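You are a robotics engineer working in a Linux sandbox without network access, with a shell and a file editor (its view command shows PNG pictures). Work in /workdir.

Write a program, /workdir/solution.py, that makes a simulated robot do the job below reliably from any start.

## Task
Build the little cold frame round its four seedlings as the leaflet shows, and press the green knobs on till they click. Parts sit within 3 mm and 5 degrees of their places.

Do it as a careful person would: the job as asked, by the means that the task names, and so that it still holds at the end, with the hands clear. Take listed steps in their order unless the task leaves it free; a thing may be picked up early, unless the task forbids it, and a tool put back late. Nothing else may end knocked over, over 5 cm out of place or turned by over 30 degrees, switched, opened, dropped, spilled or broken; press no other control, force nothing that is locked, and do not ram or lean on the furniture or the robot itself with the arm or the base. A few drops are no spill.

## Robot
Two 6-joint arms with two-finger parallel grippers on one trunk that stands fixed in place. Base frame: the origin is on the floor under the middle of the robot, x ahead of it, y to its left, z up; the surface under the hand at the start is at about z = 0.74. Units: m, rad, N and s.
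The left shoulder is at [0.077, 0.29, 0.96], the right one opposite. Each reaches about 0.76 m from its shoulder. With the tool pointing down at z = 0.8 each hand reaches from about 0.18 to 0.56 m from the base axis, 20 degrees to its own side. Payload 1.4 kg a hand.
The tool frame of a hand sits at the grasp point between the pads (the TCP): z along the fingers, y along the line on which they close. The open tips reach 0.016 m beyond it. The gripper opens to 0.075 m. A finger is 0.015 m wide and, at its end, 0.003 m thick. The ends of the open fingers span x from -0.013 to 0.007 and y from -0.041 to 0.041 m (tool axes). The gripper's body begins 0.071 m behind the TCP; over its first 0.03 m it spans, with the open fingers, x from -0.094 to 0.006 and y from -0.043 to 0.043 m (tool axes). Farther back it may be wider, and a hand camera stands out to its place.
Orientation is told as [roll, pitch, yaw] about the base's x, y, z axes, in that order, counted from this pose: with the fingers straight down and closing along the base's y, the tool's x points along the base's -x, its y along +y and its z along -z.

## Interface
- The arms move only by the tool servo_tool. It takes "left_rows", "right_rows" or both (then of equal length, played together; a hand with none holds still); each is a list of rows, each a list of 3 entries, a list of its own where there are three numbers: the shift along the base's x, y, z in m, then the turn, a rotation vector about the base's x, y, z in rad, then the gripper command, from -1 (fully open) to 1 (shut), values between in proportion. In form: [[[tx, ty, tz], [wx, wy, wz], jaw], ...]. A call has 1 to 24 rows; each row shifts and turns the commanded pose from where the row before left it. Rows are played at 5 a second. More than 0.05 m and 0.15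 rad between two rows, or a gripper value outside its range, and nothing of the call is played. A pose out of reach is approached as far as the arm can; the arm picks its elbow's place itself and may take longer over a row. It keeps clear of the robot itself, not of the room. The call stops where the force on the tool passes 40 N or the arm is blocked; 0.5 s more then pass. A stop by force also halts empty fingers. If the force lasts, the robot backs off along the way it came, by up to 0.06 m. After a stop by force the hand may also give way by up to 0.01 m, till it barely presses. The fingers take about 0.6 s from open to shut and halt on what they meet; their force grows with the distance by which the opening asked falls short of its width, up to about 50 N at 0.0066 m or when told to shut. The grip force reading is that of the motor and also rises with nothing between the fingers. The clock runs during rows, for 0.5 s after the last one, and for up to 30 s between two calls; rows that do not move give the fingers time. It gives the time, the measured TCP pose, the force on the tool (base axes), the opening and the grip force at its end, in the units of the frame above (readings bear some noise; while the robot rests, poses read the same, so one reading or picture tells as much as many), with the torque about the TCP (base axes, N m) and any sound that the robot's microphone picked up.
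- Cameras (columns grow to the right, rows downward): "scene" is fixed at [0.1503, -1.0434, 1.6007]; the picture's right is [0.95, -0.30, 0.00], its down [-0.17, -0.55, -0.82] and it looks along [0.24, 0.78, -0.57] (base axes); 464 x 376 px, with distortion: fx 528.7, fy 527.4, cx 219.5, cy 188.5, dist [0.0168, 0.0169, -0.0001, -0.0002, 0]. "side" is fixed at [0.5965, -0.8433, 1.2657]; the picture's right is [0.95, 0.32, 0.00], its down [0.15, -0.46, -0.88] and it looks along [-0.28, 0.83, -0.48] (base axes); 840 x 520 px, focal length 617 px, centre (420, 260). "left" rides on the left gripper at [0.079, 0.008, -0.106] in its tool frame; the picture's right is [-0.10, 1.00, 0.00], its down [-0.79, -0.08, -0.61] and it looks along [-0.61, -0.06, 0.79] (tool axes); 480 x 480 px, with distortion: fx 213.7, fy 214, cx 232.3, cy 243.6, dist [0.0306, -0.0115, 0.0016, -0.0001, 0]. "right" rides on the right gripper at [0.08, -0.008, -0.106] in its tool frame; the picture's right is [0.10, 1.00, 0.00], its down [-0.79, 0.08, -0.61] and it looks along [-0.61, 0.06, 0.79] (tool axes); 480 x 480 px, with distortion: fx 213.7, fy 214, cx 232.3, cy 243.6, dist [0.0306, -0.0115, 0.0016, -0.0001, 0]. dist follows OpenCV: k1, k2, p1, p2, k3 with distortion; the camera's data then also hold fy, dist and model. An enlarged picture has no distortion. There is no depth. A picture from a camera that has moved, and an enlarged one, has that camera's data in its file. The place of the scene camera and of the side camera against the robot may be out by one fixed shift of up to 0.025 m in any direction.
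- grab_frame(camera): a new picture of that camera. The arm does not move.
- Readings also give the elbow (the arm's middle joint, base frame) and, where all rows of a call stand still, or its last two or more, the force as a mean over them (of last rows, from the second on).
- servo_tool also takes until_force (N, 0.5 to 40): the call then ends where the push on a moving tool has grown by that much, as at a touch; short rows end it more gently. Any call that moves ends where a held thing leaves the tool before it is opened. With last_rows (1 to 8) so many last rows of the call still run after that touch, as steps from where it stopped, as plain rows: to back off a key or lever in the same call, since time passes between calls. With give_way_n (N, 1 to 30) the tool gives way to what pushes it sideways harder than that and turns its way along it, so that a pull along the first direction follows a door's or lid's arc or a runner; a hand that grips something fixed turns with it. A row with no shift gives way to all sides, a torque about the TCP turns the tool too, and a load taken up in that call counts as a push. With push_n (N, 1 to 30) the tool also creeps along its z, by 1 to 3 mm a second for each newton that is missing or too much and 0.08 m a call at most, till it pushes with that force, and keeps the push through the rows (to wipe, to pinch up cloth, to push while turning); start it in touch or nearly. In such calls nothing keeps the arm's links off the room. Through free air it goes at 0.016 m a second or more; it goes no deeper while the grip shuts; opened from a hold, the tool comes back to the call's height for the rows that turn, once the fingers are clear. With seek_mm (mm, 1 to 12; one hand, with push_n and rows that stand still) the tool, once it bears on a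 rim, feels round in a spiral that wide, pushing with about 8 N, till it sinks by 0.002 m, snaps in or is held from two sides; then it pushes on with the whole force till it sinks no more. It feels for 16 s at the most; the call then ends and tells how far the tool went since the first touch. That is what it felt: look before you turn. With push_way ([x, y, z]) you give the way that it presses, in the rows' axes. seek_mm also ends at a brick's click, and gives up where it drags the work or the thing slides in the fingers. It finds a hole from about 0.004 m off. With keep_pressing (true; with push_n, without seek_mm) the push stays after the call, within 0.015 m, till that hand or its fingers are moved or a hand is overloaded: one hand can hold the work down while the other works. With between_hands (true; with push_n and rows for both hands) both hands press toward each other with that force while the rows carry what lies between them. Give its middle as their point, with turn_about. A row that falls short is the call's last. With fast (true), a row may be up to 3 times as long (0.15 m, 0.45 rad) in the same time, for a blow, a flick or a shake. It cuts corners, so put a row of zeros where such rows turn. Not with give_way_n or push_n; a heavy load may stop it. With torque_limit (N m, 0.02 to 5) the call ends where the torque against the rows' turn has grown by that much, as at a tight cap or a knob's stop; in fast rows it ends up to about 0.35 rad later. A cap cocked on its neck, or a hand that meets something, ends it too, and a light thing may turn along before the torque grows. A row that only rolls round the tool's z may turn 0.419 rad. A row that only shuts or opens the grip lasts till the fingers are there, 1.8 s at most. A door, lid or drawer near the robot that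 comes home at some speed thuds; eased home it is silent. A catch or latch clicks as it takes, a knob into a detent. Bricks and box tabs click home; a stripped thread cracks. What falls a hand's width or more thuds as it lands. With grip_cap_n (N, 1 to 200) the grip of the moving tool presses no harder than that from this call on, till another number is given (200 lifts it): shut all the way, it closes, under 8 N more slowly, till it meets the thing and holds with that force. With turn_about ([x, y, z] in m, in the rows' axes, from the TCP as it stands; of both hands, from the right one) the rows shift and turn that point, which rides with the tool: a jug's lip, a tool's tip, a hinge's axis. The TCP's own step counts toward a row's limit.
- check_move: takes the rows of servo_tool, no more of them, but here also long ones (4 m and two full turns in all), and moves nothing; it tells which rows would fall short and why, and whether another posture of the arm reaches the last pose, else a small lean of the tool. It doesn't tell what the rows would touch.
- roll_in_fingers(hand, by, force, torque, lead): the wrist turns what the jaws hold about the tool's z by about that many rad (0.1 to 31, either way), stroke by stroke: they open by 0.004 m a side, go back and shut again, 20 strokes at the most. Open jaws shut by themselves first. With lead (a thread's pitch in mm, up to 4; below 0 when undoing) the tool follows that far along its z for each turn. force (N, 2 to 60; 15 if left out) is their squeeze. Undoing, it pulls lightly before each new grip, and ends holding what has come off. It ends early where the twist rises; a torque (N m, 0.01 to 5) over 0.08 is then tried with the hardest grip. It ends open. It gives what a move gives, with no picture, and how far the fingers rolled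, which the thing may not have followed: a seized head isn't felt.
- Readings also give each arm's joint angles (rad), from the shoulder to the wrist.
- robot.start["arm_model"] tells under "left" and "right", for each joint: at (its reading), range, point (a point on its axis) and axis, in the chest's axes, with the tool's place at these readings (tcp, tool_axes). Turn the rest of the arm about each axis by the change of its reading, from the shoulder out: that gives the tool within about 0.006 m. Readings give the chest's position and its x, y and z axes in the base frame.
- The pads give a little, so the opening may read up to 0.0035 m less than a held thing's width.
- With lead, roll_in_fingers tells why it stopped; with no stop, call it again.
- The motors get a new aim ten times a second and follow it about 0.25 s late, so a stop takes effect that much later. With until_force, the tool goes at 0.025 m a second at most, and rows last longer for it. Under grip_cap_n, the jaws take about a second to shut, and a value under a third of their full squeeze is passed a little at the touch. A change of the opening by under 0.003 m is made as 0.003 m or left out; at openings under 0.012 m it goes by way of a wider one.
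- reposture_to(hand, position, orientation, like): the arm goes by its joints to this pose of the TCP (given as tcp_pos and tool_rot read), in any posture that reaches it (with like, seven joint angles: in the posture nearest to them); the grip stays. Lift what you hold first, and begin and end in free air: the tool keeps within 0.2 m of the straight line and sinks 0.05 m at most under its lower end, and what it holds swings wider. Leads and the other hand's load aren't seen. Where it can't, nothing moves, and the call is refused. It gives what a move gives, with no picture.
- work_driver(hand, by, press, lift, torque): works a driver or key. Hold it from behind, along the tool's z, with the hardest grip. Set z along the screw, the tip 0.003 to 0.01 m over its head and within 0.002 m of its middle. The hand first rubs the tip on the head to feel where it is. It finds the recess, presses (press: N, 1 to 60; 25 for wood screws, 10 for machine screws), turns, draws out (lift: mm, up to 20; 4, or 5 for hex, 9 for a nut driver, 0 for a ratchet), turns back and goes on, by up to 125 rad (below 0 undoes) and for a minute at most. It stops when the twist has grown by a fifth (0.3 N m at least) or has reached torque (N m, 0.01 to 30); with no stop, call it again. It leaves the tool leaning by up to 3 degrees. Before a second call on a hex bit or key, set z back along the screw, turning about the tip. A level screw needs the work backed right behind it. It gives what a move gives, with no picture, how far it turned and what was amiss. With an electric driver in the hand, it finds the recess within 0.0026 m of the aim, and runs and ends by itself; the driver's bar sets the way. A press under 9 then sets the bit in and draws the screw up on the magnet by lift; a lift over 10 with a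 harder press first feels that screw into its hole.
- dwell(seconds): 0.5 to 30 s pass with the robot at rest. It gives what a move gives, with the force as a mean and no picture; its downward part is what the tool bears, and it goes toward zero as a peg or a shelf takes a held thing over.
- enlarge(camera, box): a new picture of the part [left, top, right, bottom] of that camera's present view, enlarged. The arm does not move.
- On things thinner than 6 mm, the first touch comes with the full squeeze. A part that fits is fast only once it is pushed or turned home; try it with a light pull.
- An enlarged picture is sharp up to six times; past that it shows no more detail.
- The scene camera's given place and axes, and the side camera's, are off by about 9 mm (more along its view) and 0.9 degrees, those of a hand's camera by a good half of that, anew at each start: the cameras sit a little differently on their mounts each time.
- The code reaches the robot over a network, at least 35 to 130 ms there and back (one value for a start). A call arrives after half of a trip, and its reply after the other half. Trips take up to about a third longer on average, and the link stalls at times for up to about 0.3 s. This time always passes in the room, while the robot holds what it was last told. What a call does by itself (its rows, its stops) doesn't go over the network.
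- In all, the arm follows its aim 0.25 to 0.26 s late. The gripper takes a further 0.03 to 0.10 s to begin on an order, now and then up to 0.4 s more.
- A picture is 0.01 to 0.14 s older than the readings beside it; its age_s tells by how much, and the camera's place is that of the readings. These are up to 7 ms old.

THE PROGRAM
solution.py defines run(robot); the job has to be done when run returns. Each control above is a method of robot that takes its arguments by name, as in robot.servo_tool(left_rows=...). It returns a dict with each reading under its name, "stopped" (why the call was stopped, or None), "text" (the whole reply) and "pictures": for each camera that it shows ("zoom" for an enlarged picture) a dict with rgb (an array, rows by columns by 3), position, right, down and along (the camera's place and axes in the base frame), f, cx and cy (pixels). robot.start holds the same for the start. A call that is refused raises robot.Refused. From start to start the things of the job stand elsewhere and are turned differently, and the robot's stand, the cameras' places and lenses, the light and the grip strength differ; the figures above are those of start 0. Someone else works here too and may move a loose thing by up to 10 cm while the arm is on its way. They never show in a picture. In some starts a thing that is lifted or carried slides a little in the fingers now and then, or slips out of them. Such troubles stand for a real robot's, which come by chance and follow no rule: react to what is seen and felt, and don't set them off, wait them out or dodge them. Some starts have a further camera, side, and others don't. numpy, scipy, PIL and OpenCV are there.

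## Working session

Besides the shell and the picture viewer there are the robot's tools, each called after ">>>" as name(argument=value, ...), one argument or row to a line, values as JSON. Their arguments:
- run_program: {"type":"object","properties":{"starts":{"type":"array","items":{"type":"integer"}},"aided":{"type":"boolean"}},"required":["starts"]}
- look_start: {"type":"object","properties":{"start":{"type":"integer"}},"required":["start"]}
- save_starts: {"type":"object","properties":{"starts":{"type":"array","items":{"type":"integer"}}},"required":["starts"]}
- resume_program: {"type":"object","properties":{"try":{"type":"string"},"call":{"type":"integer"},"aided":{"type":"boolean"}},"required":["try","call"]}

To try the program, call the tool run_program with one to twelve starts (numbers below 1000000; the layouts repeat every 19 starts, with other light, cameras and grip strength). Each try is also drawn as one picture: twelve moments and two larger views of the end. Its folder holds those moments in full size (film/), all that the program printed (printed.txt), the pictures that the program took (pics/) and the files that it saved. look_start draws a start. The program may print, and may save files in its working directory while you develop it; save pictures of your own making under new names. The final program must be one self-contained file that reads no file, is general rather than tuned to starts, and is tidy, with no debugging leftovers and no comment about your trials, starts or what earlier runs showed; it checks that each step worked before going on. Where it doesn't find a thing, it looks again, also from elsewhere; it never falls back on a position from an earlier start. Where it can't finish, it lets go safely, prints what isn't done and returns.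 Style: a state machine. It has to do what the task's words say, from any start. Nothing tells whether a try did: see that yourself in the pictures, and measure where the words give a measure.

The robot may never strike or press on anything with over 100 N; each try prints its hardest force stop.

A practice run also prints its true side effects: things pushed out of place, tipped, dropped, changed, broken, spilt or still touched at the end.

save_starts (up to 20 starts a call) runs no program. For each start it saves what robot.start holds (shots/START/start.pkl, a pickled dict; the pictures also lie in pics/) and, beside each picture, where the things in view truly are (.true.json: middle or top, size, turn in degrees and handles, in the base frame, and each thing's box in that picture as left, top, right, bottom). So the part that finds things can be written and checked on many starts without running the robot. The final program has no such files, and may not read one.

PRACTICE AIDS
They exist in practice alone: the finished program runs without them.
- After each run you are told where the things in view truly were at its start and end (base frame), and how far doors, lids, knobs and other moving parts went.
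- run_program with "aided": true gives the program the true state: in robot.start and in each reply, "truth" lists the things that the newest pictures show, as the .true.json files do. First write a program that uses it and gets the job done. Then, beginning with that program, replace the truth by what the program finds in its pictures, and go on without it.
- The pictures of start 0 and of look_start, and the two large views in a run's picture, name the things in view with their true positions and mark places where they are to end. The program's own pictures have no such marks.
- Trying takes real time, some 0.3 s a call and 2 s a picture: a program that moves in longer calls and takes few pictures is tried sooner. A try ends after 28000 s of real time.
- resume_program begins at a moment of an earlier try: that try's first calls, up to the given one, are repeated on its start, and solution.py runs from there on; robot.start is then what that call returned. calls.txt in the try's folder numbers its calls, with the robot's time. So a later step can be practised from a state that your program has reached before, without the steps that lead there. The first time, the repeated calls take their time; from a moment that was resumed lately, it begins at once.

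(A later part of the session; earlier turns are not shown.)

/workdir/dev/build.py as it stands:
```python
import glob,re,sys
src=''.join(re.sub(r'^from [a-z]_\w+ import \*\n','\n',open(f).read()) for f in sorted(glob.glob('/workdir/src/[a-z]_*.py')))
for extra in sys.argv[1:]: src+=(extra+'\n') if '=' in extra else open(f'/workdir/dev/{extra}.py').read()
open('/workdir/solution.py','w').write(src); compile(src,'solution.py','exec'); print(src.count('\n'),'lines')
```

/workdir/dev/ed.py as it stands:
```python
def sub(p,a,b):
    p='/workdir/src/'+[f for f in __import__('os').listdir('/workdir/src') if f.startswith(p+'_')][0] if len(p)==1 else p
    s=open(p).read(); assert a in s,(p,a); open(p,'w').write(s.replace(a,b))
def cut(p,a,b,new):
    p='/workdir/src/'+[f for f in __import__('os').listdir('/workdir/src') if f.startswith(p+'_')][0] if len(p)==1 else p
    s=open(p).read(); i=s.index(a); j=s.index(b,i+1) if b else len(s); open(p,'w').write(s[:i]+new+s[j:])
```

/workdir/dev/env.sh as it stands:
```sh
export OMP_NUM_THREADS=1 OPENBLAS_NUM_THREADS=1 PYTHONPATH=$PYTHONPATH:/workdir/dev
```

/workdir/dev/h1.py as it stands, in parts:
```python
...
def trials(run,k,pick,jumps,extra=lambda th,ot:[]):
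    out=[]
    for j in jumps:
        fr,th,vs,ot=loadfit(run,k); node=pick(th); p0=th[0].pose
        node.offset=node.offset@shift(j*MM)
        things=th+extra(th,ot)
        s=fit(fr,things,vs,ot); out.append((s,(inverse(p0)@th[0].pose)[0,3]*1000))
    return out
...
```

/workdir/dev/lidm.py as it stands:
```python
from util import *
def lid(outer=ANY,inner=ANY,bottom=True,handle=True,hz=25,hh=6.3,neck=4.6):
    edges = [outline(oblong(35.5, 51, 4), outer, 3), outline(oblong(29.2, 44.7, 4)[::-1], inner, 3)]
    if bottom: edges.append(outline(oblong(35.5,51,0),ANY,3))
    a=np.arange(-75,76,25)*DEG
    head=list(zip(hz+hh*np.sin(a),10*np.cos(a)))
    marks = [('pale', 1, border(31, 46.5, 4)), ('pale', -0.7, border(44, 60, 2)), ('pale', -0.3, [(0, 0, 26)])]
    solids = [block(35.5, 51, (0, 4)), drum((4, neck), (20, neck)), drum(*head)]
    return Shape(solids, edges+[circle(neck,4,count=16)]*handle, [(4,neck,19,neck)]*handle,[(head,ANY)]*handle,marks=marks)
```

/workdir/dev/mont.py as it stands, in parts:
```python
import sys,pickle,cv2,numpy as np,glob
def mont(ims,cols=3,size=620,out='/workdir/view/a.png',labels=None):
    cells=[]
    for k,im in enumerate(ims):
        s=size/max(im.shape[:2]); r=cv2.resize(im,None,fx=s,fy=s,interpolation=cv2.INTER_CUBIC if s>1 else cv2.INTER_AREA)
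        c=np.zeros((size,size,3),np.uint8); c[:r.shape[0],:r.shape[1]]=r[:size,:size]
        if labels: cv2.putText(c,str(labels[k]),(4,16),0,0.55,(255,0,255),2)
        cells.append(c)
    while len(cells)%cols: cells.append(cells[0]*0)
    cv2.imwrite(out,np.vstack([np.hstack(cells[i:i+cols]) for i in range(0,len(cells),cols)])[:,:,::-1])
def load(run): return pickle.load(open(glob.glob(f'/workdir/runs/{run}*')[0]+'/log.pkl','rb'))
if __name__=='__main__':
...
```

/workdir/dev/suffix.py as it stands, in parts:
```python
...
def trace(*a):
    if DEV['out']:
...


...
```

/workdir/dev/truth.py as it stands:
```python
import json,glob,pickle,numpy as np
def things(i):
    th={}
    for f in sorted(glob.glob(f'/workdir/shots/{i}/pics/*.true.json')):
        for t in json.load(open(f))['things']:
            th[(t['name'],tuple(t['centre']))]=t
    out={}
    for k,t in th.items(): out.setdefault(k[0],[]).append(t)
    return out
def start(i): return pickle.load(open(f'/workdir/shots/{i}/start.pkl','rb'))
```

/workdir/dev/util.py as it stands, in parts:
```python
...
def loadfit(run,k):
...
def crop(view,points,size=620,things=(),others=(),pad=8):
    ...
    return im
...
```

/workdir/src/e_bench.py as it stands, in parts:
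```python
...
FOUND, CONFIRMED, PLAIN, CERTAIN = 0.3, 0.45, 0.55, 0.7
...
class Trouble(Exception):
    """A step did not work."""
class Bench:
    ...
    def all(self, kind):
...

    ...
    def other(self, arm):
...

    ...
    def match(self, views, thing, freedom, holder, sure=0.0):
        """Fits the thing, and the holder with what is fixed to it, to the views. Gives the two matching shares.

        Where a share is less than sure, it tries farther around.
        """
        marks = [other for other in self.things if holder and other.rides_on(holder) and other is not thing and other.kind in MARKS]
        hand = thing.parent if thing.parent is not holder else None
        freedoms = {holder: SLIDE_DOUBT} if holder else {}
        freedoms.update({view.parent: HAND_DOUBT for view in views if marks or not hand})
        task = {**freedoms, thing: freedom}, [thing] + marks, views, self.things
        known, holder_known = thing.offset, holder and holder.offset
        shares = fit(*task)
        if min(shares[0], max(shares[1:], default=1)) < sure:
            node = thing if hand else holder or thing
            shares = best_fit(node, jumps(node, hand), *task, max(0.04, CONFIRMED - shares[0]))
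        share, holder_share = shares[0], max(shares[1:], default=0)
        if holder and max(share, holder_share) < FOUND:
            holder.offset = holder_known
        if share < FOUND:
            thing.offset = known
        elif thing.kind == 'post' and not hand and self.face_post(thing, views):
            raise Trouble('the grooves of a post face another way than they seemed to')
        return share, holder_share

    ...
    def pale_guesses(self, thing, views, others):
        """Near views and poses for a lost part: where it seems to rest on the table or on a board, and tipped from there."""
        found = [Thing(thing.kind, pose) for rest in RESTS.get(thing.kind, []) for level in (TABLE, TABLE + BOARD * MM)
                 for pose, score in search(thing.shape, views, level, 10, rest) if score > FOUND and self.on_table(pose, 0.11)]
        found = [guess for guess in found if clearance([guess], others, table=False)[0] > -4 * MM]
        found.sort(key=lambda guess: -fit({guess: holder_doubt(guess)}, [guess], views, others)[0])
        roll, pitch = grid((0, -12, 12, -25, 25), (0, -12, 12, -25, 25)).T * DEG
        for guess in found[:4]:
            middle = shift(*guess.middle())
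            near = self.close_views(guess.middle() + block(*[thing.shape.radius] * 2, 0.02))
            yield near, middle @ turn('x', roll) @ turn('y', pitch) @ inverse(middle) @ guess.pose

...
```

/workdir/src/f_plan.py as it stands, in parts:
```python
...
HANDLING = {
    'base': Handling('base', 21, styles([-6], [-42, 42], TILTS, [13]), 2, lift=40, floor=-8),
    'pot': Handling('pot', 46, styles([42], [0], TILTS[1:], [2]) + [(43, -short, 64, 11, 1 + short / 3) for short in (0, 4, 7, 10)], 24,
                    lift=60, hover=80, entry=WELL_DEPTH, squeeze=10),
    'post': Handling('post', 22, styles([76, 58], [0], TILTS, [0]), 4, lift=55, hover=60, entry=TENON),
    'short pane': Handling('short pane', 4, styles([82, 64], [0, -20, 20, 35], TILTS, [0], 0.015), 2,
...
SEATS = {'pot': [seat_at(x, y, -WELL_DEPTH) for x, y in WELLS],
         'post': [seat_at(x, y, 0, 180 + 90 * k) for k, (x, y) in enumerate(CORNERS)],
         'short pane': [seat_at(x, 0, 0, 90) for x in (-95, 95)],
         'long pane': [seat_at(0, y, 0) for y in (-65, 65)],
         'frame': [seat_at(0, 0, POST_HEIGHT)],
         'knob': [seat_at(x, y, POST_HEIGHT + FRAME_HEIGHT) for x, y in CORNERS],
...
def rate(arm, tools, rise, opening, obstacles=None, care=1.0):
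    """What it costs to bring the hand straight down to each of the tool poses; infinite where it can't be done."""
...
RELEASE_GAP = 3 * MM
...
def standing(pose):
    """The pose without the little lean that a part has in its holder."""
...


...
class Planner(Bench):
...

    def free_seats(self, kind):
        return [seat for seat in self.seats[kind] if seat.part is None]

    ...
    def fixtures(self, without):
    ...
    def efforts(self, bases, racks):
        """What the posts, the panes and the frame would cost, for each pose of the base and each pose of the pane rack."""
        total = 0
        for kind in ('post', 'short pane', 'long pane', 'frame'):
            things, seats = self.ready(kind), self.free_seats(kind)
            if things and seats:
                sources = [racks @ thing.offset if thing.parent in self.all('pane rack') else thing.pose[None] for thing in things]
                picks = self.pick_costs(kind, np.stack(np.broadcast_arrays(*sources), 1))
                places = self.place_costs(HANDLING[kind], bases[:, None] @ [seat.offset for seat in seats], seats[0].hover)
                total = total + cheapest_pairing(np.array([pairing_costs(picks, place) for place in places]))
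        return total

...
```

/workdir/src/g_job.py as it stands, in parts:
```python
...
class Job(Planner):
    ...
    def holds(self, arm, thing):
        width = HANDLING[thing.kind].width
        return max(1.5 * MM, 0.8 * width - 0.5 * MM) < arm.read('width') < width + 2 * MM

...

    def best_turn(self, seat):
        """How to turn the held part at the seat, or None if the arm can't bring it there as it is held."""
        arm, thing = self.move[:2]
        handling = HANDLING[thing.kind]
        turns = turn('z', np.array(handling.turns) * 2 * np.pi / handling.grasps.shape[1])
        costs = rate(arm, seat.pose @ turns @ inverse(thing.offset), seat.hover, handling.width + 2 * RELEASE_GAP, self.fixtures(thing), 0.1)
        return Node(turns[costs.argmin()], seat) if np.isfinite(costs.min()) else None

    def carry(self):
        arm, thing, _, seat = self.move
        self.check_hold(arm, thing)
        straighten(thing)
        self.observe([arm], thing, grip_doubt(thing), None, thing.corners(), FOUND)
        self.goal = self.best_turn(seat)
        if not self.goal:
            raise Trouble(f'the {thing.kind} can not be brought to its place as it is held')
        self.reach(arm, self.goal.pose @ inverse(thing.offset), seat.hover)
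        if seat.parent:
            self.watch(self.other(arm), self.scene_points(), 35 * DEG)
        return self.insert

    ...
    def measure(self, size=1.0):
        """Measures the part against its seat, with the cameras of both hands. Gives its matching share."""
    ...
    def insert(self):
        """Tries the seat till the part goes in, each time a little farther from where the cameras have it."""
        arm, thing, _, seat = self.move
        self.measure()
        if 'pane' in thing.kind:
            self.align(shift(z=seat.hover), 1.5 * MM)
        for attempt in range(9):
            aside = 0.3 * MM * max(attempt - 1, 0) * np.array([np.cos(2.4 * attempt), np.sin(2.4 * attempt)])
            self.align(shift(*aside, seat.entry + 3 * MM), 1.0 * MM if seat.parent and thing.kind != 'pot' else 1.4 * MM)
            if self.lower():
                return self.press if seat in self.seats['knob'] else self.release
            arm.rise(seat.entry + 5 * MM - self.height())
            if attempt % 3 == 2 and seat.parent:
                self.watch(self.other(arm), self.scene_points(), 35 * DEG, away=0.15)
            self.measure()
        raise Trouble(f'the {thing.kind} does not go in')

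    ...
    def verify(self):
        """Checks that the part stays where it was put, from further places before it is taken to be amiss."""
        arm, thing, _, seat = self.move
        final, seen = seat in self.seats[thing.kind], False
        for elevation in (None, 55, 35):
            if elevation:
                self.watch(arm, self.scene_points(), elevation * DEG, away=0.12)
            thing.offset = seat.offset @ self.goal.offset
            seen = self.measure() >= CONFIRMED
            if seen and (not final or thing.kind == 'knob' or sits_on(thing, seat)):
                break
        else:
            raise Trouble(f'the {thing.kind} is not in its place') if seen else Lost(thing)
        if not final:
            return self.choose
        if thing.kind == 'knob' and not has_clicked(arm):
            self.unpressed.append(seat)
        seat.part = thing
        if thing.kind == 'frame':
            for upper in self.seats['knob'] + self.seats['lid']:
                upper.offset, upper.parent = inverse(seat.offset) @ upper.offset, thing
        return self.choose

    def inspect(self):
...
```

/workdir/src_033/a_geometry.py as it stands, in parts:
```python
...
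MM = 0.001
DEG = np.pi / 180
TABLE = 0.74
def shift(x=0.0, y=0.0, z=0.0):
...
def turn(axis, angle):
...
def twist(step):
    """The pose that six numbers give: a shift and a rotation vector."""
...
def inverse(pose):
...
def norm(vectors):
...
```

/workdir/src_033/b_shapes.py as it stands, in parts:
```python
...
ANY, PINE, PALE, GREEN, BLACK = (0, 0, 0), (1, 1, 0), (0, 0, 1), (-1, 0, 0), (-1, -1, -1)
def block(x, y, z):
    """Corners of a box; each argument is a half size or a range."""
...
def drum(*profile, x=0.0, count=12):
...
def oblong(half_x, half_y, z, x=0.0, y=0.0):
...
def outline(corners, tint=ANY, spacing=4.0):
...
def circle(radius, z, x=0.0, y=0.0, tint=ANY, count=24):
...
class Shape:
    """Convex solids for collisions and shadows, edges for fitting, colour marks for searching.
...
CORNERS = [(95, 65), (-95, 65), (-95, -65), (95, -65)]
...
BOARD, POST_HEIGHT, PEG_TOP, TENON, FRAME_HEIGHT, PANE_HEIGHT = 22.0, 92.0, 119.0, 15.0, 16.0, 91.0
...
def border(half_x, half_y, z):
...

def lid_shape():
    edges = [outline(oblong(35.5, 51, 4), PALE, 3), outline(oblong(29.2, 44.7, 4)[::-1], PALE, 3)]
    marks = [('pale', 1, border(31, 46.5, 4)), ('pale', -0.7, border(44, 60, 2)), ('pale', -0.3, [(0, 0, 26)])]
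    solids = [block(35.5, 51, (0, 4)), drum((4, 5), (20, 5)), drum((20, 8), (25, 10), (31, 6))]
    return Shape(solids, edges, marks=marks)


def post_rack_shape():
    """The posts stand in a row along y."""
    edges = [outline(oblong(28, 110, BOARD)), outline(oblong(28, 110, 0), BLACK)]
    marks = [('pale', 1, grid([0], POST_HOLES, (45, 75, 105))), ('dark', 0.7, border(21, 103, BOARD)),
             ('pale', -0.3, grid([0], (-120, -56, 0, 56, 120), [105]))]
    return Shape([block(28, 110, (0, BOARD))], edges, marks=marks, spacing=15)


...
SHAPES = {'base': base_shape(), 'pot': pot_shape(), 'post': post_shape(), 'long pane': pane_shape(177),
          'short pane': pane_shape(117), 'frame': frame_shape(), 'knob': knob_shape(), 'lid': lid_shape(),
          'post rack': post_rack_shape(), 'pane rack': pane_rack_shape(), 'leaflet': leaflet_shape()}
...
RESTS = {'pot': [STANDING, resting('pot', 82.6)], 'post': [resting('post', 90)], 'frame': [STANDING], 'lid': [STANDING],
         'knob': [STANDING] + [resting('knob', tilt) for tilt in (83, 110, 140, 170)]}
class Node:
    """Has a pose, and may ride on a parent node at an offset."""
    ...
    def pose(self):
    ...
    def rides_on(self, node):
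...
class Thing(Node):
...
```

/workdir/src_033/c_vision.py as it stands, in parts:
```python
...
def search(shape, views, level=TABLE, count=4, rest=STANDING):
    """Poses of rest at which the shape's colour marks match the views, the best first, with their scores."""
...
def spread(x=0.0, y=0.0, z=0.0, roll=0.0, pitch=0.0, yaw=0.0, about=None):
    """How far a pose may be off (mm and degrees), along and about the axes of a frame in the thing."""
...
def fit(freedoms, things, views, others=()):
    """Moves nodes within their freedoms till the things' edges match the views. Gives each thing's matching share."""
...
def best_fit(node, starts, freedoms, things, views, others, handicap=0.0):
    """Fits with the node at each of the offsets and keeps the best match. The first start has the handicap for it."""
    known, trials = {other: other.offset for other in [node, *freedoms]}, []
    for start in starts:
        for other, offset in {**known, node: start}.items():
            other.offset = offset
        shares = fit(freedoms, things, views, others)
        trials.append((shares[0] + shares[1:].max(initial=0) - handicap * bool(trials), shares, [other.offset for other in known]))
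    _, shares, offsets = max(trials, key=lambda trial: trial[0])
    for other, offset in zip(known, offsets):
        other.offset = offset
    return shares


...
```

```bash
cd /workdir/dev; . ./env.sh; cat > k4.py <<'EOF'
from util import *
import re
def withposts(fr,th,vs,ot):
    frame=[t for t in th if t.kind=='frame'][0]
    posts=[t for t in ot if t.kind=='post']
    for s in SEATS['post']:
        off=inverse(SEATS['frame'][0])@s
        best=min([off,turn('z',np.pi)@off][:1],key=lambda o:0)
        p=min(posts,key=lambda p:norm((p.pose-frame.pose@off)[:3,3]))
        p.parent,p.offset=frame,off
    return fr,th+posts,vs,ot
def off(th):
    frame=[t for t in th if t.kind=='frame'][0]
    p=(inverse(frame.pose)@th[0].pose)[:3,3]*1000
    c=min(CORNERS,key=lambda c:norm(p[:2]-c))
    return p-np.r_[c,16]
if __name__=='__main__':
  run=sys.argv[1]
  for k in map(int,sys.argv[2:]):
    if not os.path.exists(f'/workdir/runs/{run}/fits/{k:04d}.pkl'): continue
    a=loadfit(run,k); s=fit(*a); b=withposts(*loadfit(run,k)); s2=fit(*b)
    print(k,off(a[1]),s,'|',off(b[1]),s2)
EOF
python k4.py 036_start61 $(seq 204 234)
```

```text
204 [ 2.79  2.51 37.84] [0.59 0.73 0.44 0.61] | [ 2.55  2.17 38.17] [0.6  0.75 0.29 0.62 0.45 0.65 0.59 0.65]
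206 [ 1.07 -0.33 14.06] [0.49 0.76 0.44 0.71] | [ 1.04 -0.64 14.43] [0.53 0.76 0.36 0.74 0.29 0.72 0.58 0.66]
207 [ 0.02  4.48 17.64] [0.45 0.67 0.77 0.68] | [-0.39  0.28 18.31] [0.57 0.71 0.4  0.71 0.19 0.71 0.57 0.6 ]
208 [-0.63 -0.58 14.71] [0.52 0.7  0.77 0.65] | [-0.58 -4.91 14.96] [0.56 0.74 0.41 0.68 0.15 0.66 0.57 0.6 ]
209 [-1.19 -0.26 13.71] [0.59 0.72 0.77 0.68] | [-0.49 -5.03 12.46] [0.56 0.75 0.41 0.71 0.09 0.72 0.56 0.56]
210 [-0.56 -0.37 15.12] [0.62 0.68 0.79 0.73] | [-0.22 -4.97 15.06] [0.53 0.73 0.44 0.73 0.15 0.69 0.55 0.56]
211 [-1.06 -0.11 13.72] [0.64 0.69 0.78 0.58] | [-1.15 -4.27 13.82] [0.54 0.7  0.4  0.6  0.12 0.73 0.6  0.53]
212 [-0.66 -0.38 17.12] [0.56 0.69 0.76 0.68] | [-0.62 -4.45 17.36] [0.59 0.69 0.42 0.71 0.16 0.7  0.55 0.55]
213 [-1.96 -0.94 14.01] [0.58 0.69 0.77 0.54] | [-0.91 -5.85 12.35] [0.51 0.7  0.42 0.56 0.   0.7  0.57 0.54]
214 [ 0.85  0.08 14.4 ] [0.55 0.63 0.78 0.6 ] | [ 1.59 -4.82 14.24] [0.53 0.68 0.45 0.6  0.   0.7  0.54 0.53]
215 [ 0.    0.28 14.21] [0.56 0.66 0.76 0.61] | [ 0.39 -4.11 14.  ] [0.52 0.68 0.43 0.61 0.   0.7  0.59 0.5 ]
216 [ 1.34 -4.26 15.  ] [0.48 0.71 0.51 0.  ] | [ 1.31 -4.58 15.08] [0.5  0.68 0.44 0.   0.   0.65 0.56 0.53]
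217 [-1.23  0.77 13.66] [0.46 0.72 0.48 0.  ] | [-1.17  0.5  13.69] [0.46 0.7  0.46 0.   0.   0.63 0.55 0.6 ]
218 [ 2.59  0.06 16.68] [0.54 0.67 0.46 0.  ] | [ 2.63 -0.16 16.76] [0.56 0.65 0.41 0.   0.   0.64 0.54 0.59]
219 [-0.4   6.82 16.13] [0.3  0.65 0.78 0.  ] | [ 0.15  2.09 14.84] [0.48 0.64 0.44 0.   0.   0.62 0.56 0.65]
220 [ 0.2   0.23 13.79] [0.51 0.68 0.5  0.  ] | [ 0.31  0.09 14.02] [0.49 0.66 0.45 0.   0.   0.64 0.53 0.58]
221 [0.22 0.42 8.  ] [0.52 0.69 0.47 0.  ] | [0.25 0.28 8.16] [0.53 0.67 0.43 0.   0.   0.63 0.49 0.6 ]
222 [ 1.38 -0.14 16.04] [0.53 0.66 0.49 0.  ] | [ 1.65 -0.5  15.61] [0.53 0.64 0.43 0.   0.   0.62 0.52 0.6 ]
224 [-1.39 -4.79 12.86] [0.57 0.73 0.46 0.57] | [-3.41 -4.16 14.19] [0.55 0.77 0.3  0.54 0.23 0.61 0.47 0.66]
225 [-3.93  1.22 14.65] [0.55 0.73 0.44 0.5 ] | [-4.7   0.65 15.37] [0.57 0.76 0.29 0.49 0.26 0.61 0.58 0.64]
226 [-1.3  -1.31 14.82] [0.54 0.73 0.42 0.5 ] | [-2.13 -1.83 15.55] [0.55 0.77 0.28 0.49 0.27 0.62 0.6  0.67]
227 [-0.17 -2.9  10.19] [0.58 0.74 0.43 0.56] | [-0.67 -2.55 10.97] [0.6  0.73 0.32 0.58 0.19 0.65 0.61 0.71]
228 [-1.41 -2.3  14.16] [0.6  0.74 0.43 0.54] | [-1.73 -1.96 14.56] [0.6  0.73 0.35 0.52 0.24 0.68 0.57 0.69]
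229 [ 0.79 -1.86 16.44] [0.39 0.72 0.43 0.6 ] | [ 0.6  -1.53 16.9 ] [0.41 0.69 0.4  0.59 0.26 0.67 0.58 0.64]
231 [ 2.43 -1.71 14.19] [0.46 0.74 0.43 0.65] | [ 2.28 -1.34 14.87] [0.48 0.68 0.36 0.64 0.21 0.69 0.58 0.72]
232 [ 1.1   0.88 15.96] [0.47 0.77 0.41 0.65] | [ 2.31  0.88 15.43] [0.39 0.69 0.38 0.58 0.2  0.64 0.6  0.69]
233 [ 0.71  0.08 12.72] [0.45 0.77 0.39 0.62] | [ 0.79  0.32 13.19] [0.4  0.72 0.33 0.55 0.18 0.67 0.56 0.66]
234 [1.06 0.45 2.55] [0.41 0.73 0.42 0.47] | [0.42 0.16 3.25] [0.43 0.77 0.34 0.45 0.17 0.59 0.54 0.67]
```

```bash
cd /workdir/dev; . ./env.sh; cat > e4.py <<'EOF'
from ed import *
sub('f',"sources = [racks @ thing.offset if thing.parent in self.all('pane rack') else thing.pose[None] for thing in things]",
"sources = [racks @ standing(thing.offset) if thing.parent in self.all('pane rack') else standing(thing.pose)[None]\n                           for thing in things]")
sub('g','''        width = HANDLING[thing.kind].width
        return max(1.5 * MM, 0.8 * width - 0.5 * MM) <''','''        """Whether the fingers are on the thing. One that is carried may have slid till they hold a narrower part of it."""
        width = HANDLING[thing.kind].width
        return max(1.5 * MM, (0.5 if arm.held else 0.8) * width - 0.5 * MM) <''')
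cut('g','    def best_turn(self, seat):','    def carry(self):','''    def turn_costs(self, seat, turns):
        """What it costs to bring the part to the seat as it is held, for each of the ways to turn it there."""
        arm, thing = self.move[:2]
        opening = HANDLING[thing.kind].width + 2 * RELEASE_GAP
        return rate(arm, seat.pose @ turns @ inverse(thing.offset), seat.hover, opening, self.fixtures(thing), 0.1)

    def best_turn(self, seat):
        """How to turn the held part at the seat, or None if the arm can't bring it there."""
        handling = HANDLING[self.move.thing.kind]
        turns = turn('z', np.array(handling.turns) * 2 * np.pi / handling.grasps.shape[1])
        costs = self.turn_costs(seat, turns)
        return Node(turns[costs.argmin()], seat) if np.isfinite(costs.min()) else None

''')
sub('g','''            self.measure()
        raise Trouble(f'the {thing.kind} does not go in')''','''            self.measure()
            if np.isinf(self.turn_costs(seat, self.goal.offset[None])):
                break
        raise Trouble(f'the {thing.kind} does not go in')''')
sub('g','''        if thing.kind == 'frame':
            for upper in self.seats['knob'] + self.seats['lid']:
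                upper.offset, upper.parent = inverse(seat.offset) @ upper.offset, thing
        return self.choose
''','''        if thing.kind == 'frame':
            self.top_out(seat)
        return self.choose
''')
sub('f','''    def free_seats(self, kind):''','''    def top_out(self, top):
        """Once the frame is on its seat, it holds the posts, and the knobs and lids go where it has their places."""
        for seat in self.seats['post'] + self.seats['knob'] + self.seats['lid']:
            seat.offset, seat.parent = inverse(top.offset) @ seat.offset, top.part
            if seat.part:
                seat.part.offset, seat.part.parent = seat.offset, seat.parent

    def free_seats(self, kind):''')
sub('c','''        trials.append((shares[0] + shares[1:].max(initial=0) - handicap * bool(trials), shares, [other.offset for other in known]))''',
'''        moved = shares[[thing.rides_on(node) for thing in things]]
        trials.append((moved[0] + moved[1:].max(initial=0) - handicap * bool(trials), shares, [other.offset for other in known]))''')
sub('e','''        Where a share is less than sure, it tries farther around.''','''        Where a share is less than sure, it tries farther around. A round part has to match far better there, as its lean hardly shows.''')
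sub('e','max(0.04, CONFIRMED - shares[0]))','max(0.04 if thing.shape.symmetry else 0.18, CONFIRMED - shares[0]))')
sub('e','''        """Near views and poses for a lost part: where it seems to rest on the table or on a board, and tipped from there."""
        found = [Thing(thing.kind, pose) for rest in RESTS.get(thing.kind, []) for level in (TABLE, TABLE + BOARD * MM)''',
'''        """Near views and poses for a lost part: where it seems to rest on the table, a board or the walls, and tipped from there."""
        levels = TABLE + np.array([0, BOARD, BOARD + POST_HEIGHT + FRAME_HEIGHT]) * MM
        found = [Thing(thing.kind, pose) for rest in RESTS.get(thing.kind, []) for level in levels''')
EOF
python e4.py; grep -h "fit.* \(measure\|sight\|carry\|inspect\) lid" ../runs/03[36]*/trace.txt | wc -l; grep -n "rides_on\|best_fit(" ../src/*.py | cut -c1-170
```

```text
496
../src/b_shapes.py:261:    def rides_on(self, node):
../src/b_shapes.py:262:        return self is node or (self.parent is not None and self.parent.rides_on(node))
../src/c_vision.py:184:        pull = self.pull @ local[:3, :3].T * (self.thing.rides_on(node) - self.view.rides_on(node))
../src/c_vision.py:247:def best_fit(node, starts, freedoms, things, views, others, handicap=0.0):
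../src/c_vision.py:254:        moved = shares[[thing.rides_on(node) for thing in things]]
../src/e_bench.py:63:        return [thing for thing in self.things if thing.rides_on(node)]
../src/e_bench.py:175:        marks = [other for other in self.things if holder and other.rides_on(holder) and other is not thing and other.kind in MARKS]
../src/e_bench.py:184:            shares = best_fit(node, jumps(node, hand), *task, max(0.04 if thing.shape.symmetry else 0.18, CONFIRMED - shares[0]))
../src/e_bench.py:289:        best_fit(holder, [known] + found, {holder: spread(6, 6, yaw=4)}, [holder], views, self.things, 0.1)
../src/e_bench.py:335:        best_fit(thing, poses, {thing: freedom, **{view.parent: HAND_DOUBT for view in views}}, [thing], views, self.things)
../src/e_bench.py:340:            best_fit(thing, ends, {thing: 0.3 * freedom}, [thing], views, self.things)
```

```bash
cd /workdir/dev; . ./env.sh; cat > lid2.py <<'EOF'
from lidm import *
import re
def mk(outer=ANY,inner=ANY,bottom=True,handle=True,hz=22,hh=9.5,neck=4.6,foot=True):
    edges = [outline(oblong(35.5, 51, 4), outer, 3), outline(oblong(29.2, 44.7, 4)[::-1], inner, 3)]
    if bottom: edges.append(outline(oblong(35.5,51,0),ANY,3))
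    a=np.arange(-60,81,20)*DEG
    head=list(zip(hz+hh*np.sin(a),10*np.cos(a)))
    marks = [('pale', 1, border(31, 46.5, 4)), ('pale', -0.7, border(44, 60, 2)), ('pale', -0.3, [(0, 0, 26)])]
    solids = [block(35.5, 51, (0, 4)), drum((4, neck), (hz-hh+1, neck)), drum(*head)]
    return Shape(solids, edges+[circle(neck,4,count=16)]*(handle and foot), [(4,neck,hz-hh+1,neck)]*handle,[(head,ANY)]*handle,marks=marks)
def fits(pattern,runs):
    for r in runs:
        for l in open(f'/workdir/runs/{r}/trace.txt'):
            m=re.search(r'fit (\d+) (%s) lid'%pattern,l)
            if m and os.path.exists(f'/workdir/runs/{r}/fits/{int(m[1]):04d}.pkl'): yield r,int(m[1]),m[2]
def refit(r,k,shape):
    fr,th,vs,ot=loadfit(r,k)
    for t in th+ot:
        if t.kind=='lid': t.shape=shape
    s=fit(fr,th,vs,ot)
    return s,th,vs,ot
if __name__=='__main__':
    runs=[os.path.basename(p) for p in sorted(glob.glob('/workdir/runs/03[36]_*'))]
    L=list(fits('measure',runs))
    ims=[]
    for r,k,w in [x for x in L if not loadfit(*x[:2])[1][0].parent.__class__.__name__=='Node'][::5][:6]:
        s,th,vs,ot=refit(r,k,mk(handle=False)); th[0].shape=mk()
        print(r,k,s)
        for v in vs: ims.append(crop(v,carry(th[0].pose,block(18,18,(0,34))*MM),400,th[:1],ot))
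    while len(ims)%4: ims.append(0*ims[0])
    cv2.imwrite('/workdir/view/a.png',np.vstack([np.hstack(ims[i:i+4]) for i in range(0,len(ims),4)])[...,::-1])
EOF
python lid2.py
```

```text
033_start35 197 [0.73 0.76 0.32 0.57 0.62 0.  ]
033_start37 225 [0.75 0.76 0.65 0.54 0.65 0.  ]
033_start40 195 [0.77 0.8  0.   0.63 0.39 0.42]
033_start42 261 [0.78 0.69 0.56 0.43 0.63 0.53]
033_start45 198 [0.75 0.81 0.52 0.   0.   0.56]
036_start55 294 [0.78 0.66 0.56 0.36 0.64 0.49]
```

View /workdir/view/a.png

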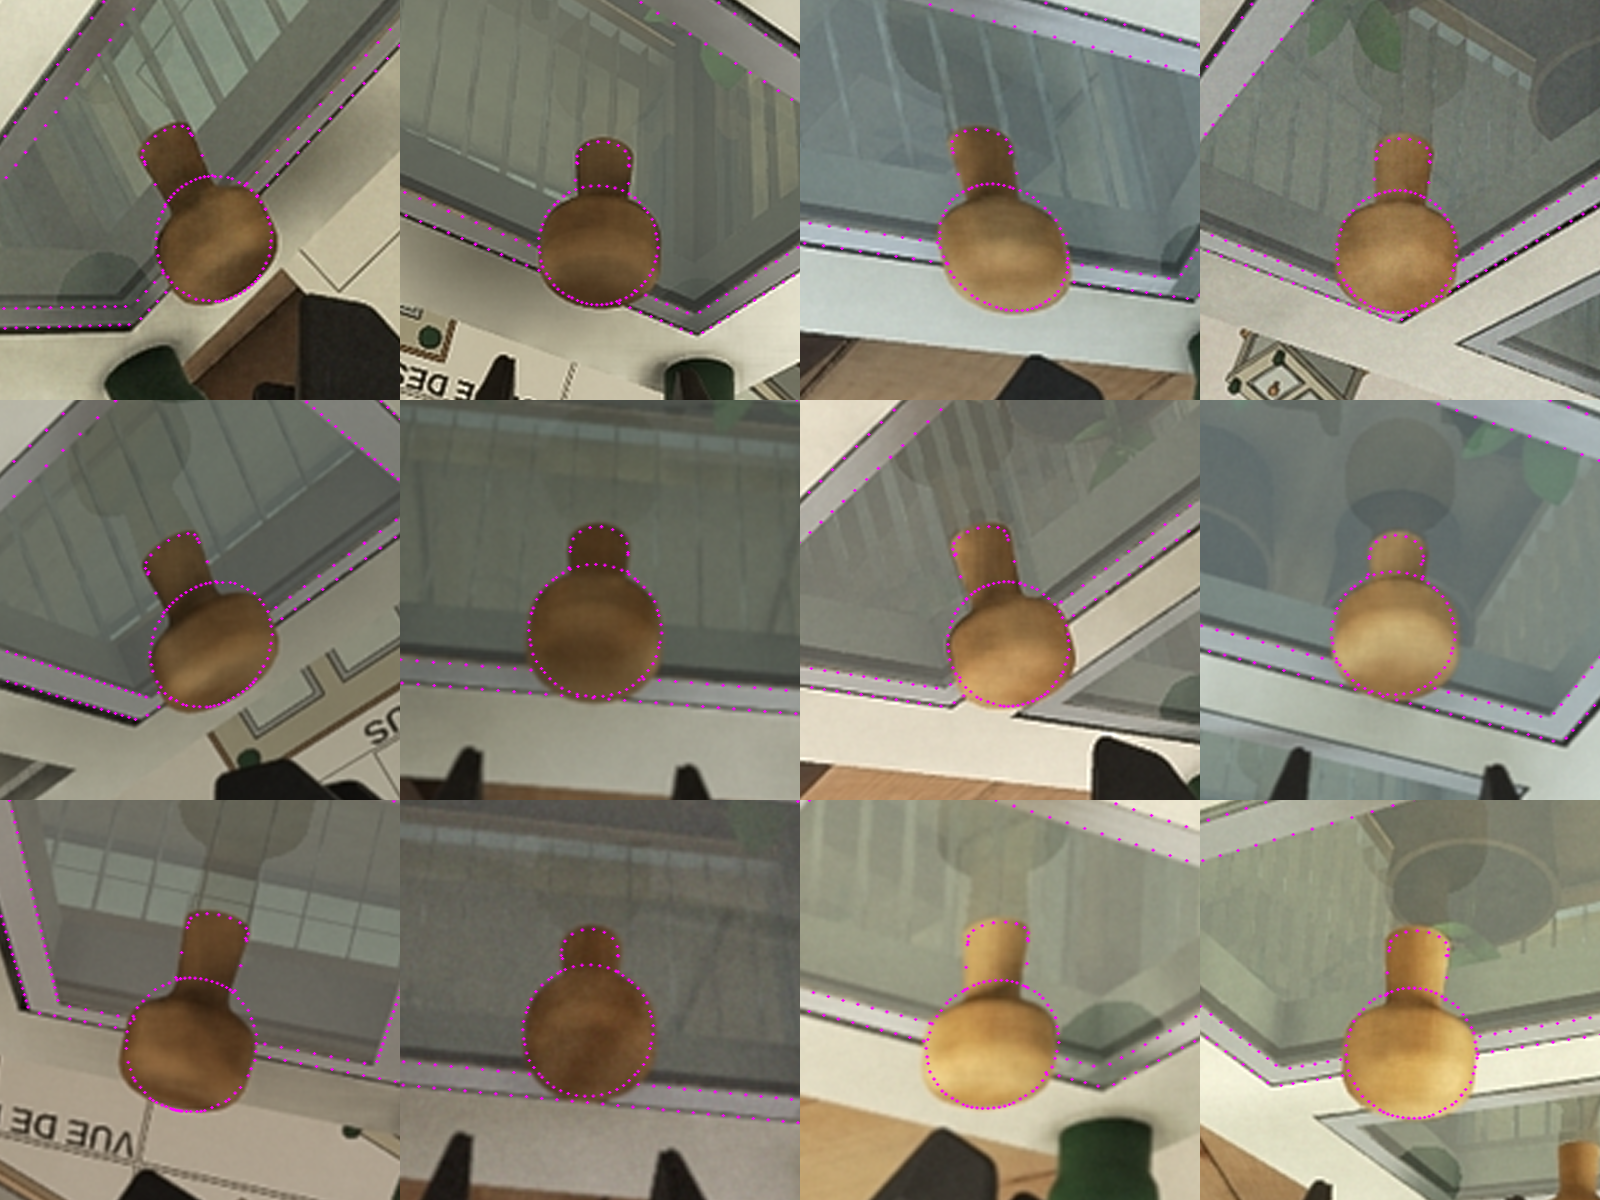

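```bash
cd /workdir/dev; . ./env.sh; cat > lid3.py <<'EOF'
from lid2 import *
def mk2(head,neck=4.6,plate=True,outer=ANY,inner=ANY,bottom=True):
    edges = [outline(oblong(35.5, 51, 4), outer, 3), outline(oblong(29.2, 44.7, 4)[::-1], inner, 3)]+[outline(oblong(35.5,51,0),ANY,3)]*bottom
    solids = [block(35.5, 51, (0, 4)), drum((4, neck), (head[0][0], neck)), drum(*head)]
    return Shape(solids, edges*plate+[circle(neck,4,count=16)], [(4,neck,head[0][0]-1,neck)],[(head,ANY)])
if __name__=='__main__':
    runs=[os.path.basename(p) for p in sorted(glob.glob('/workdir/runs/03[36]_*'))]
    L=[x for x in fits('measure',runs) if not loadfit(*x[:2])[1][0].parent.__class__.__name__=='Node'][::3]
    S=[refit(r,k,mk(handle=False)) for r,k,w in L]
    def score(head,neck=4.6):
        sh=mk2(head,neck,False); out=[]
        for s,th,vs,ot in S:
            t=Thing('lid',th[0].pose,shape=sh)
            out.append(fit({t:spread(.3,.3,.2)},[t],vs)[0])
        return np.mean(out)
    head=np.array([(18,8),(21,9.8),(25,10),(29,8),(31,4)],float); best=score([tuple(h) for h in head]); print(best)
    for it in range(3):
        for i in range(5):
            for j in range(2):
                for d in (-.5,.5):
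                    h=head.copy(); h[i,j]+=d; s=score([tuple(x) for x in h])
                    if s>best+.001: best,head=s,h
        print(best,head.tolist())
    print([score([tuple(x) for x in head],n) for n in (4.2,4.5,4.8,5.1)])
EOF
time python lid3.py
```

```text
0.5615166545734295
0.6492273258396861 [[17.5, 8.0], [20.5, 10.3], [25.5, 10.0], [29.0, 8.5], [31.0, 4.0]]
0.7081733629245683 [[18.0, 8.0], [20.5, 9.8], [26.0, 10.0], [29.5, 8.5], [31.5, 4.0]]
0.7382713557597088 [[18.5, 8.0], [20.5, 9.8], [26.5, 10.0], [29.5, 8.5], [31.5, 4.0]]
[np.float64(0.6731906785552109), np.float64(0.7253293470874034), np.float64(0.7412808682464268), np.float64(0.6886749546223956)]
real	0m35.794s
user	0m35.299s
sys	0m0.468s
```

```bash
cd /workdir/dev; . ./env.sh; cat > lid4.py <<'EOF'
from lid3 import *
runs=[os.path.basename(p) for p in sorted(glob.glob('/workdir/runs/03[36]_*'))]
L=list(fits('measure|sight|carry|inspect',runs))
head=[(17.3,5),(18.5,8),(20.5,9.8),(26.5,10),(29.5,8.5),(31.5,4)]
V={'old':SHAPES['lid'],'new':mk2(head,4.7),'nobottom':mk2(head,4.7,bottom=False),'innerpale':mk2(head,4.7,inner=PALE)}
R=collections.defaultdict(list)
rng=np.random.default_rng(0)
for r,k,w in L[::2]:
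    held=loadfit(r,k)[1][0].parent.__class__.__name__=='Node'
    kick=rng.normal(0,1,6)
    for n,sh in V.items():
        s,th,vs,ot=refit(r,k,sh)
        a=inverse(vs[0].pose)@th[0].pose
        fr,t2,v2,o2=loadfit(r,k)
        for t in t2+o2:
            if t.kind=='lid': t.shape=sh
        f=fr[t2[0]]; t2[0].offset=t2[0].offset@twist(f@kick[:f.shape[1]]*1.3)
        fit(fr,t2,v2,o2); b=inverse(v2[0].pose)@t2[0].pose
        d=norm(carry(a,oblong(35,51,0)*MM)-carry(b,oblong(35,51,0)*MM)).max()*1000
        R[w+' held'*held,n].append((s[0],d))
for key in sorted(R):
    a=np.array(R[key]); print('%-26s'%str(key),len(a),'share',np.percentile(a[:,0],(0,5,25,50,90)),'repeat',np.percentile(a[:,1],(50,90,100)))
EOF
time python lid4.py
```

```text
Still running in the background as job /tmp/bash_jobs.1000/94371df2d4dd (pid 8162).
```

```bash
cat /tmp/bash_jobs.1000/94371df2d4dd/stdout /tmp/bash_jobs.1000/94371df2d4dd/stderr
```

```text
('carry held', 'innerpale') 16 share [0.47 0.51 0.59 0.63 0.71] repeat [0.18 1.99 3.24]
('carry held', 'new')      16 share [0.53 0.57 0.61 0.65 0.71] repeat [0.18 1.71 3.65]
('carry held', 'nobottom') 16 share [0.64 0.66 0.69 0.74 0.78] repeat [0.09 0.14 0.32]
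('carry held', 'old')      16 share [0.43 0.45 0.68 0.79 0.86] repeat [ 0.06  0.15 12.77]
('inspect', 'innerpale')   22 share [0.68 0.71 0.73 0.75 0.8 ] repeat [0.08 0.16 0.19]
('inspect', 'new')         22 share [0.68 0.7  0.73 0.75 0.8 ] repeat [0.09 0.16 0.25]
('inspect', 'nobottom')    22 share [0.68 0.69 0.74 0.76 0.8 ] repeat [0.09 0.17 0.24]
('inspect', 'old')         22 share [0.6  0.62 0.72 0.76 0.81] repeat [0.07 0.14 1.08]
('measure', 'innerpale')   24 share [0.43 0.59 0.63 0.68 0.74] repeat [0.07 0.15 0.66]
('measure', 'new')         24 share [0.45 0.6  0.66 0.68 0.75] repeat [0.07 0.29 6.54]
('measure', 'nobottom')    24 share [0.45 0.6  0.65 0.68 0.75] repeat [0.07 0.23 6.27]
('measure', 'old')         24 share [0.43 0.55 0.66 0.73 0.84] repeat [0.04 1.7  3.93]
('measure held', 'innerpale') 132 share [0.26 0.51 0.57 0.62 0.71] repeat [ 0.08  0.67 10.11]
('measure held', 'new')    132 share [0.31 0.56 0.61 0.64 0.72] repeat [0.09 0.55 7.42]
('measure held', 'nobottom') 132 share [0.31 0.54 0.61 0.64 0.72] repeat [0.09 0.73 7.4 ]
('measure held', 'old')    132 share [0.2  0.34 0.42 0.51 0.68] repeat [0.07 0.64 9.85]
('sight', 'innerpale')     54 share [0.37 0.58 0.64 0.73 0.82] repeat [ 0.1   0.79 11.55]
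('sight', 'new')           54 share [0.57 0.61 0.68 0.73 0.82] repeat [0.1  0.67 6.54]
('sight', 'nobottom')      54 share [0.59 0.62 0.71 0.76 0.86] repeat [0.08 0.86 6.38]
('sight', 'old')           54 share [0.54 0.64 0.81 0.88 0.96] repeat [ 0.04  0.16 15.9 ]

real	12m40.618s
user	12m32.992s
sys	0m6.895s
```

```bash
cd /workdir/dev; . ./env.sh; cat > lid5.py <<'EOF'
from lid3 import *
runs=[os.path.basename(p) for p in sorted(glob.glob('/workdir/runs/03[36]_*'))]
head=[(17.3,5),(18.5,8),(20.5,9.8),(26.5,10),(29.5,8.5),(31.5,4)]
V={'old':SHAPES['lid'],'nobottom':mk2(head,4.7,bottom=False)}
R=collections.defaultdict(list)
for r in runs:
    L=[x for x in fits('measure',[r]) if not loadfit(*x[:2])[1][0].parent.__class__.__name__=='Node'][:1]
    for r,k,w in L+list(fits('sight',[r]))[:1]:
        for n,sh in V.items():
            fr,t2,v2,o2=loadfit(r,k); t2[0].shape=sh
            t2[0].offset=(turn('z',np.pi) if w=='measure' else shift(.025,.02))@t2[0].offset
            R[w,n].append(fit(fr,t2,v2,o2)[0])
for k in R: print(k,np.sort(R[k]))
EOF
time python lid5.py
```

```text
('measure', 'old') [0.42 0.45 0.46 0.46 0.49 0.5  0.5  0.53 0.56 0.56 0.57 0.58 0.6  0.62 0.62 0.62 0.63 0.67 0.67 0.7  0.74 0.8 ]
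('measure', 'nobottom') [0.35 0.36 0.39 0.41 0.41 0.42 0.43 0.44 0.44 0.45 0.45 0.45 0.47 0.48 0.5  0.51 0.53 0.55 0.56 0.61 0.61 0.68]
('sight', 'old') [0.02 0.02 0.04 0.04 0.04 0.05 0.06 0.06 0.06 0.07 0.12 0.14 0.14 0.14 0.14 0.23 0.25 0.26 0.26 0.28 0.29 0.37]
('sight', 'nobottom') [0.04 0.06 0.08 0.08 0.09 0.12 0.13 0.14 0.15 0.16 0.17 0.17 0.18 0.19 0.19 0.19 0.2  0.21 0.22 0.22 0.22 0.33]
real	0m29.038s
user	0m27.840s
sys	0m0.583s
```

```bash
cd /workdir/dev; . ./env.sh; cat > e5.py <<'EOF'
from ed import *
cut('b','def lid_shape():','def post_rack_shape():','''def lid_shape():
    head = [(17.3, 5), (18.5, 8), (20.5, 9.8), (26.5, 10), (29.5, 8.5), (31.5, 4)]
    edges = [outline(oblong(35.5, 51, 4), ANY, 4), outline(oblong(29.2, 44.7, 4), ANY, 4), circle(4.7, 4)]
    marks = [('pale', 1, border(31, 46.5, 4)), ('pale', -0.7, border(44, 60, 2)), ('pale', -0.3, [(0, 0, 26)])]
    solids = [block(35.5, 51, (0, 4)), drum((4, 4.7), (17.3, 4.7)), drum(*head)]
    return Shape(solids, edges, [(4, 4.7, 16.3, 4.7)], [(head, ANY)], marks)


''')
EOF
python e5.py; python build.py suffix "RESUME='/workdir/runs/036_start66/snaps/724.pkl'"; ls ../runs/036_start66/snaps | sort -n | tr '\n' ' ' | tail -c 200;  ls ../runs/036_start70/snaps | sort -n | tr '\n' ' ' | tail -c 300
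```

```text
2432 lines
pkl 595.pkl 675.pkl 677.pkl 679.pkl 688.pkl 692.pkl 712.pkl 714.pkl 716.pkl 724.pkl 727.pkl 728.pkl 730.pkl 738.pkl 741.pkl 783.pkl 829.pkl 879.pkl 929.pkl 979.pkl 1029.pkl 1079.pkl 1129.pkl 1179.pkl l 434.pkl 436.pkl 444.pkl 447.pkl 471.pkl 473.pkl 475.pkl 479.pkl 485.pkl 490.pkl 495.pkl 500.pkl 513.pkl 517.pkl 641.pkl 643.pkl 645.pkl 659.pkl 662.pkl 678.pkl 680.pkl 682.pkl 689.pkl 693.pkl 715.pkl 717.pkl 719.pkl 743.pkl 772.pkl 805.pkl 838.pkl 871.pkl 904.pkl 937.pkl 970.pkl 1003.pkl 1036.pkl 
```

>>> resume_program(
  try="036_start66",
  call=724,
)

```text
start 66: the program ran to its end; ended at 1309 s after 250 calls; force stops 0; side effects: none; picture: runs/037_start66/film.png
truly, at the start (base frame, m): frame base middle [0.459, 0.136, 0.751], turned -89.0 degrees; potted seedling middle [0.618, 0.076, 0.776], turned 178.0 degrees; potted seedling middle [0.741, -0.093, 0.776], turned -166.0 degrees; potted seedling middle [0.471, -0.355, 0.776], turned -17.0 degrees; potted seedling middle [0.441, -0.262, 0.776], turned -74.0 degrees; corner post middle [0.546, -0.071, 0.814], turned 177.0 degrees; corner post middle [0.543, -0.127, 0.814], turned 87.0 degrees; corner post middle [0.54, -0.183, 0.814], turned 177.0 degrees; corner post middle [0.537, -0.239, 0.814], turned 87.0 degrees; short pane middle [0.478, 0.379, 0.791], turned -89.0 degrees; short pane middle [0.518, 0.379, 0.791], turned -89.0 degrees; long pane middle [0.558, 0.38, 0.791], turned -89.0 degrees; long pane middle [0.598, 0.38, 0.791], turned -89.0 degrees; top frame middle [0.343, 0.401, 0.748], turned -99.0 degrees; frame lid middle [0.345, -0.07, 0.755], turned -99.0 degrees; frame lid middle [0.322, -0.183, 0.755], turned -82.0 degrees
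truly, at the end (base frame, m): frame base middle [0.459, 0.136, 0.751], turned -89.0 degrees; potted seedling middle [0.489, 0.177, 0.788], turned -136.0 degrees; potted seedling middle [0.428, 0.179, 0.788], turned -150.0 degrees; potted seedling middle [0.431, 0.094, 0.788], turned 42.0 degrees; potted seedling middle [0.49, 0.096, 0.788], turned -57.0 degrees; corner post middle [0.522, 0.232, 0.814], turned -179.0 degrees; corner post middle [0.526, 0.043, 0.814], turned 91.0 degrees; corner post middle [0.393, 0.23, 0.814], turned -89.0 degrees; corner post middle [0.396, 0.04, 0.814], turned 2.0 degrees; short pane middle [0.462, 0.042, 0.807], turned -179.0 degrees; short pane middle [0.458, 0.231, 0.807], turned -179.0 degrees; long pane middle [0.394, 0.136, 0.807], turned 91.0 degrees; long pane middle [0.525, 0.137, 0.807], turned 91.0 degrees; top frame middle [0.459, 0.136, 0.862], turned -89.0 degrees; frame lid middle [0.459, 0.181, 0.88], turned -89.0 degrees; frame lid middle [0.461, 0.091, 0.88], turned -89.0 degrees
done {'pot': 4, 'post': 4, 'short pane': 2, 'long pane': 2, 'frame': 1, 'knob': 4, 'lid': 2} real 519 cpu 112
```

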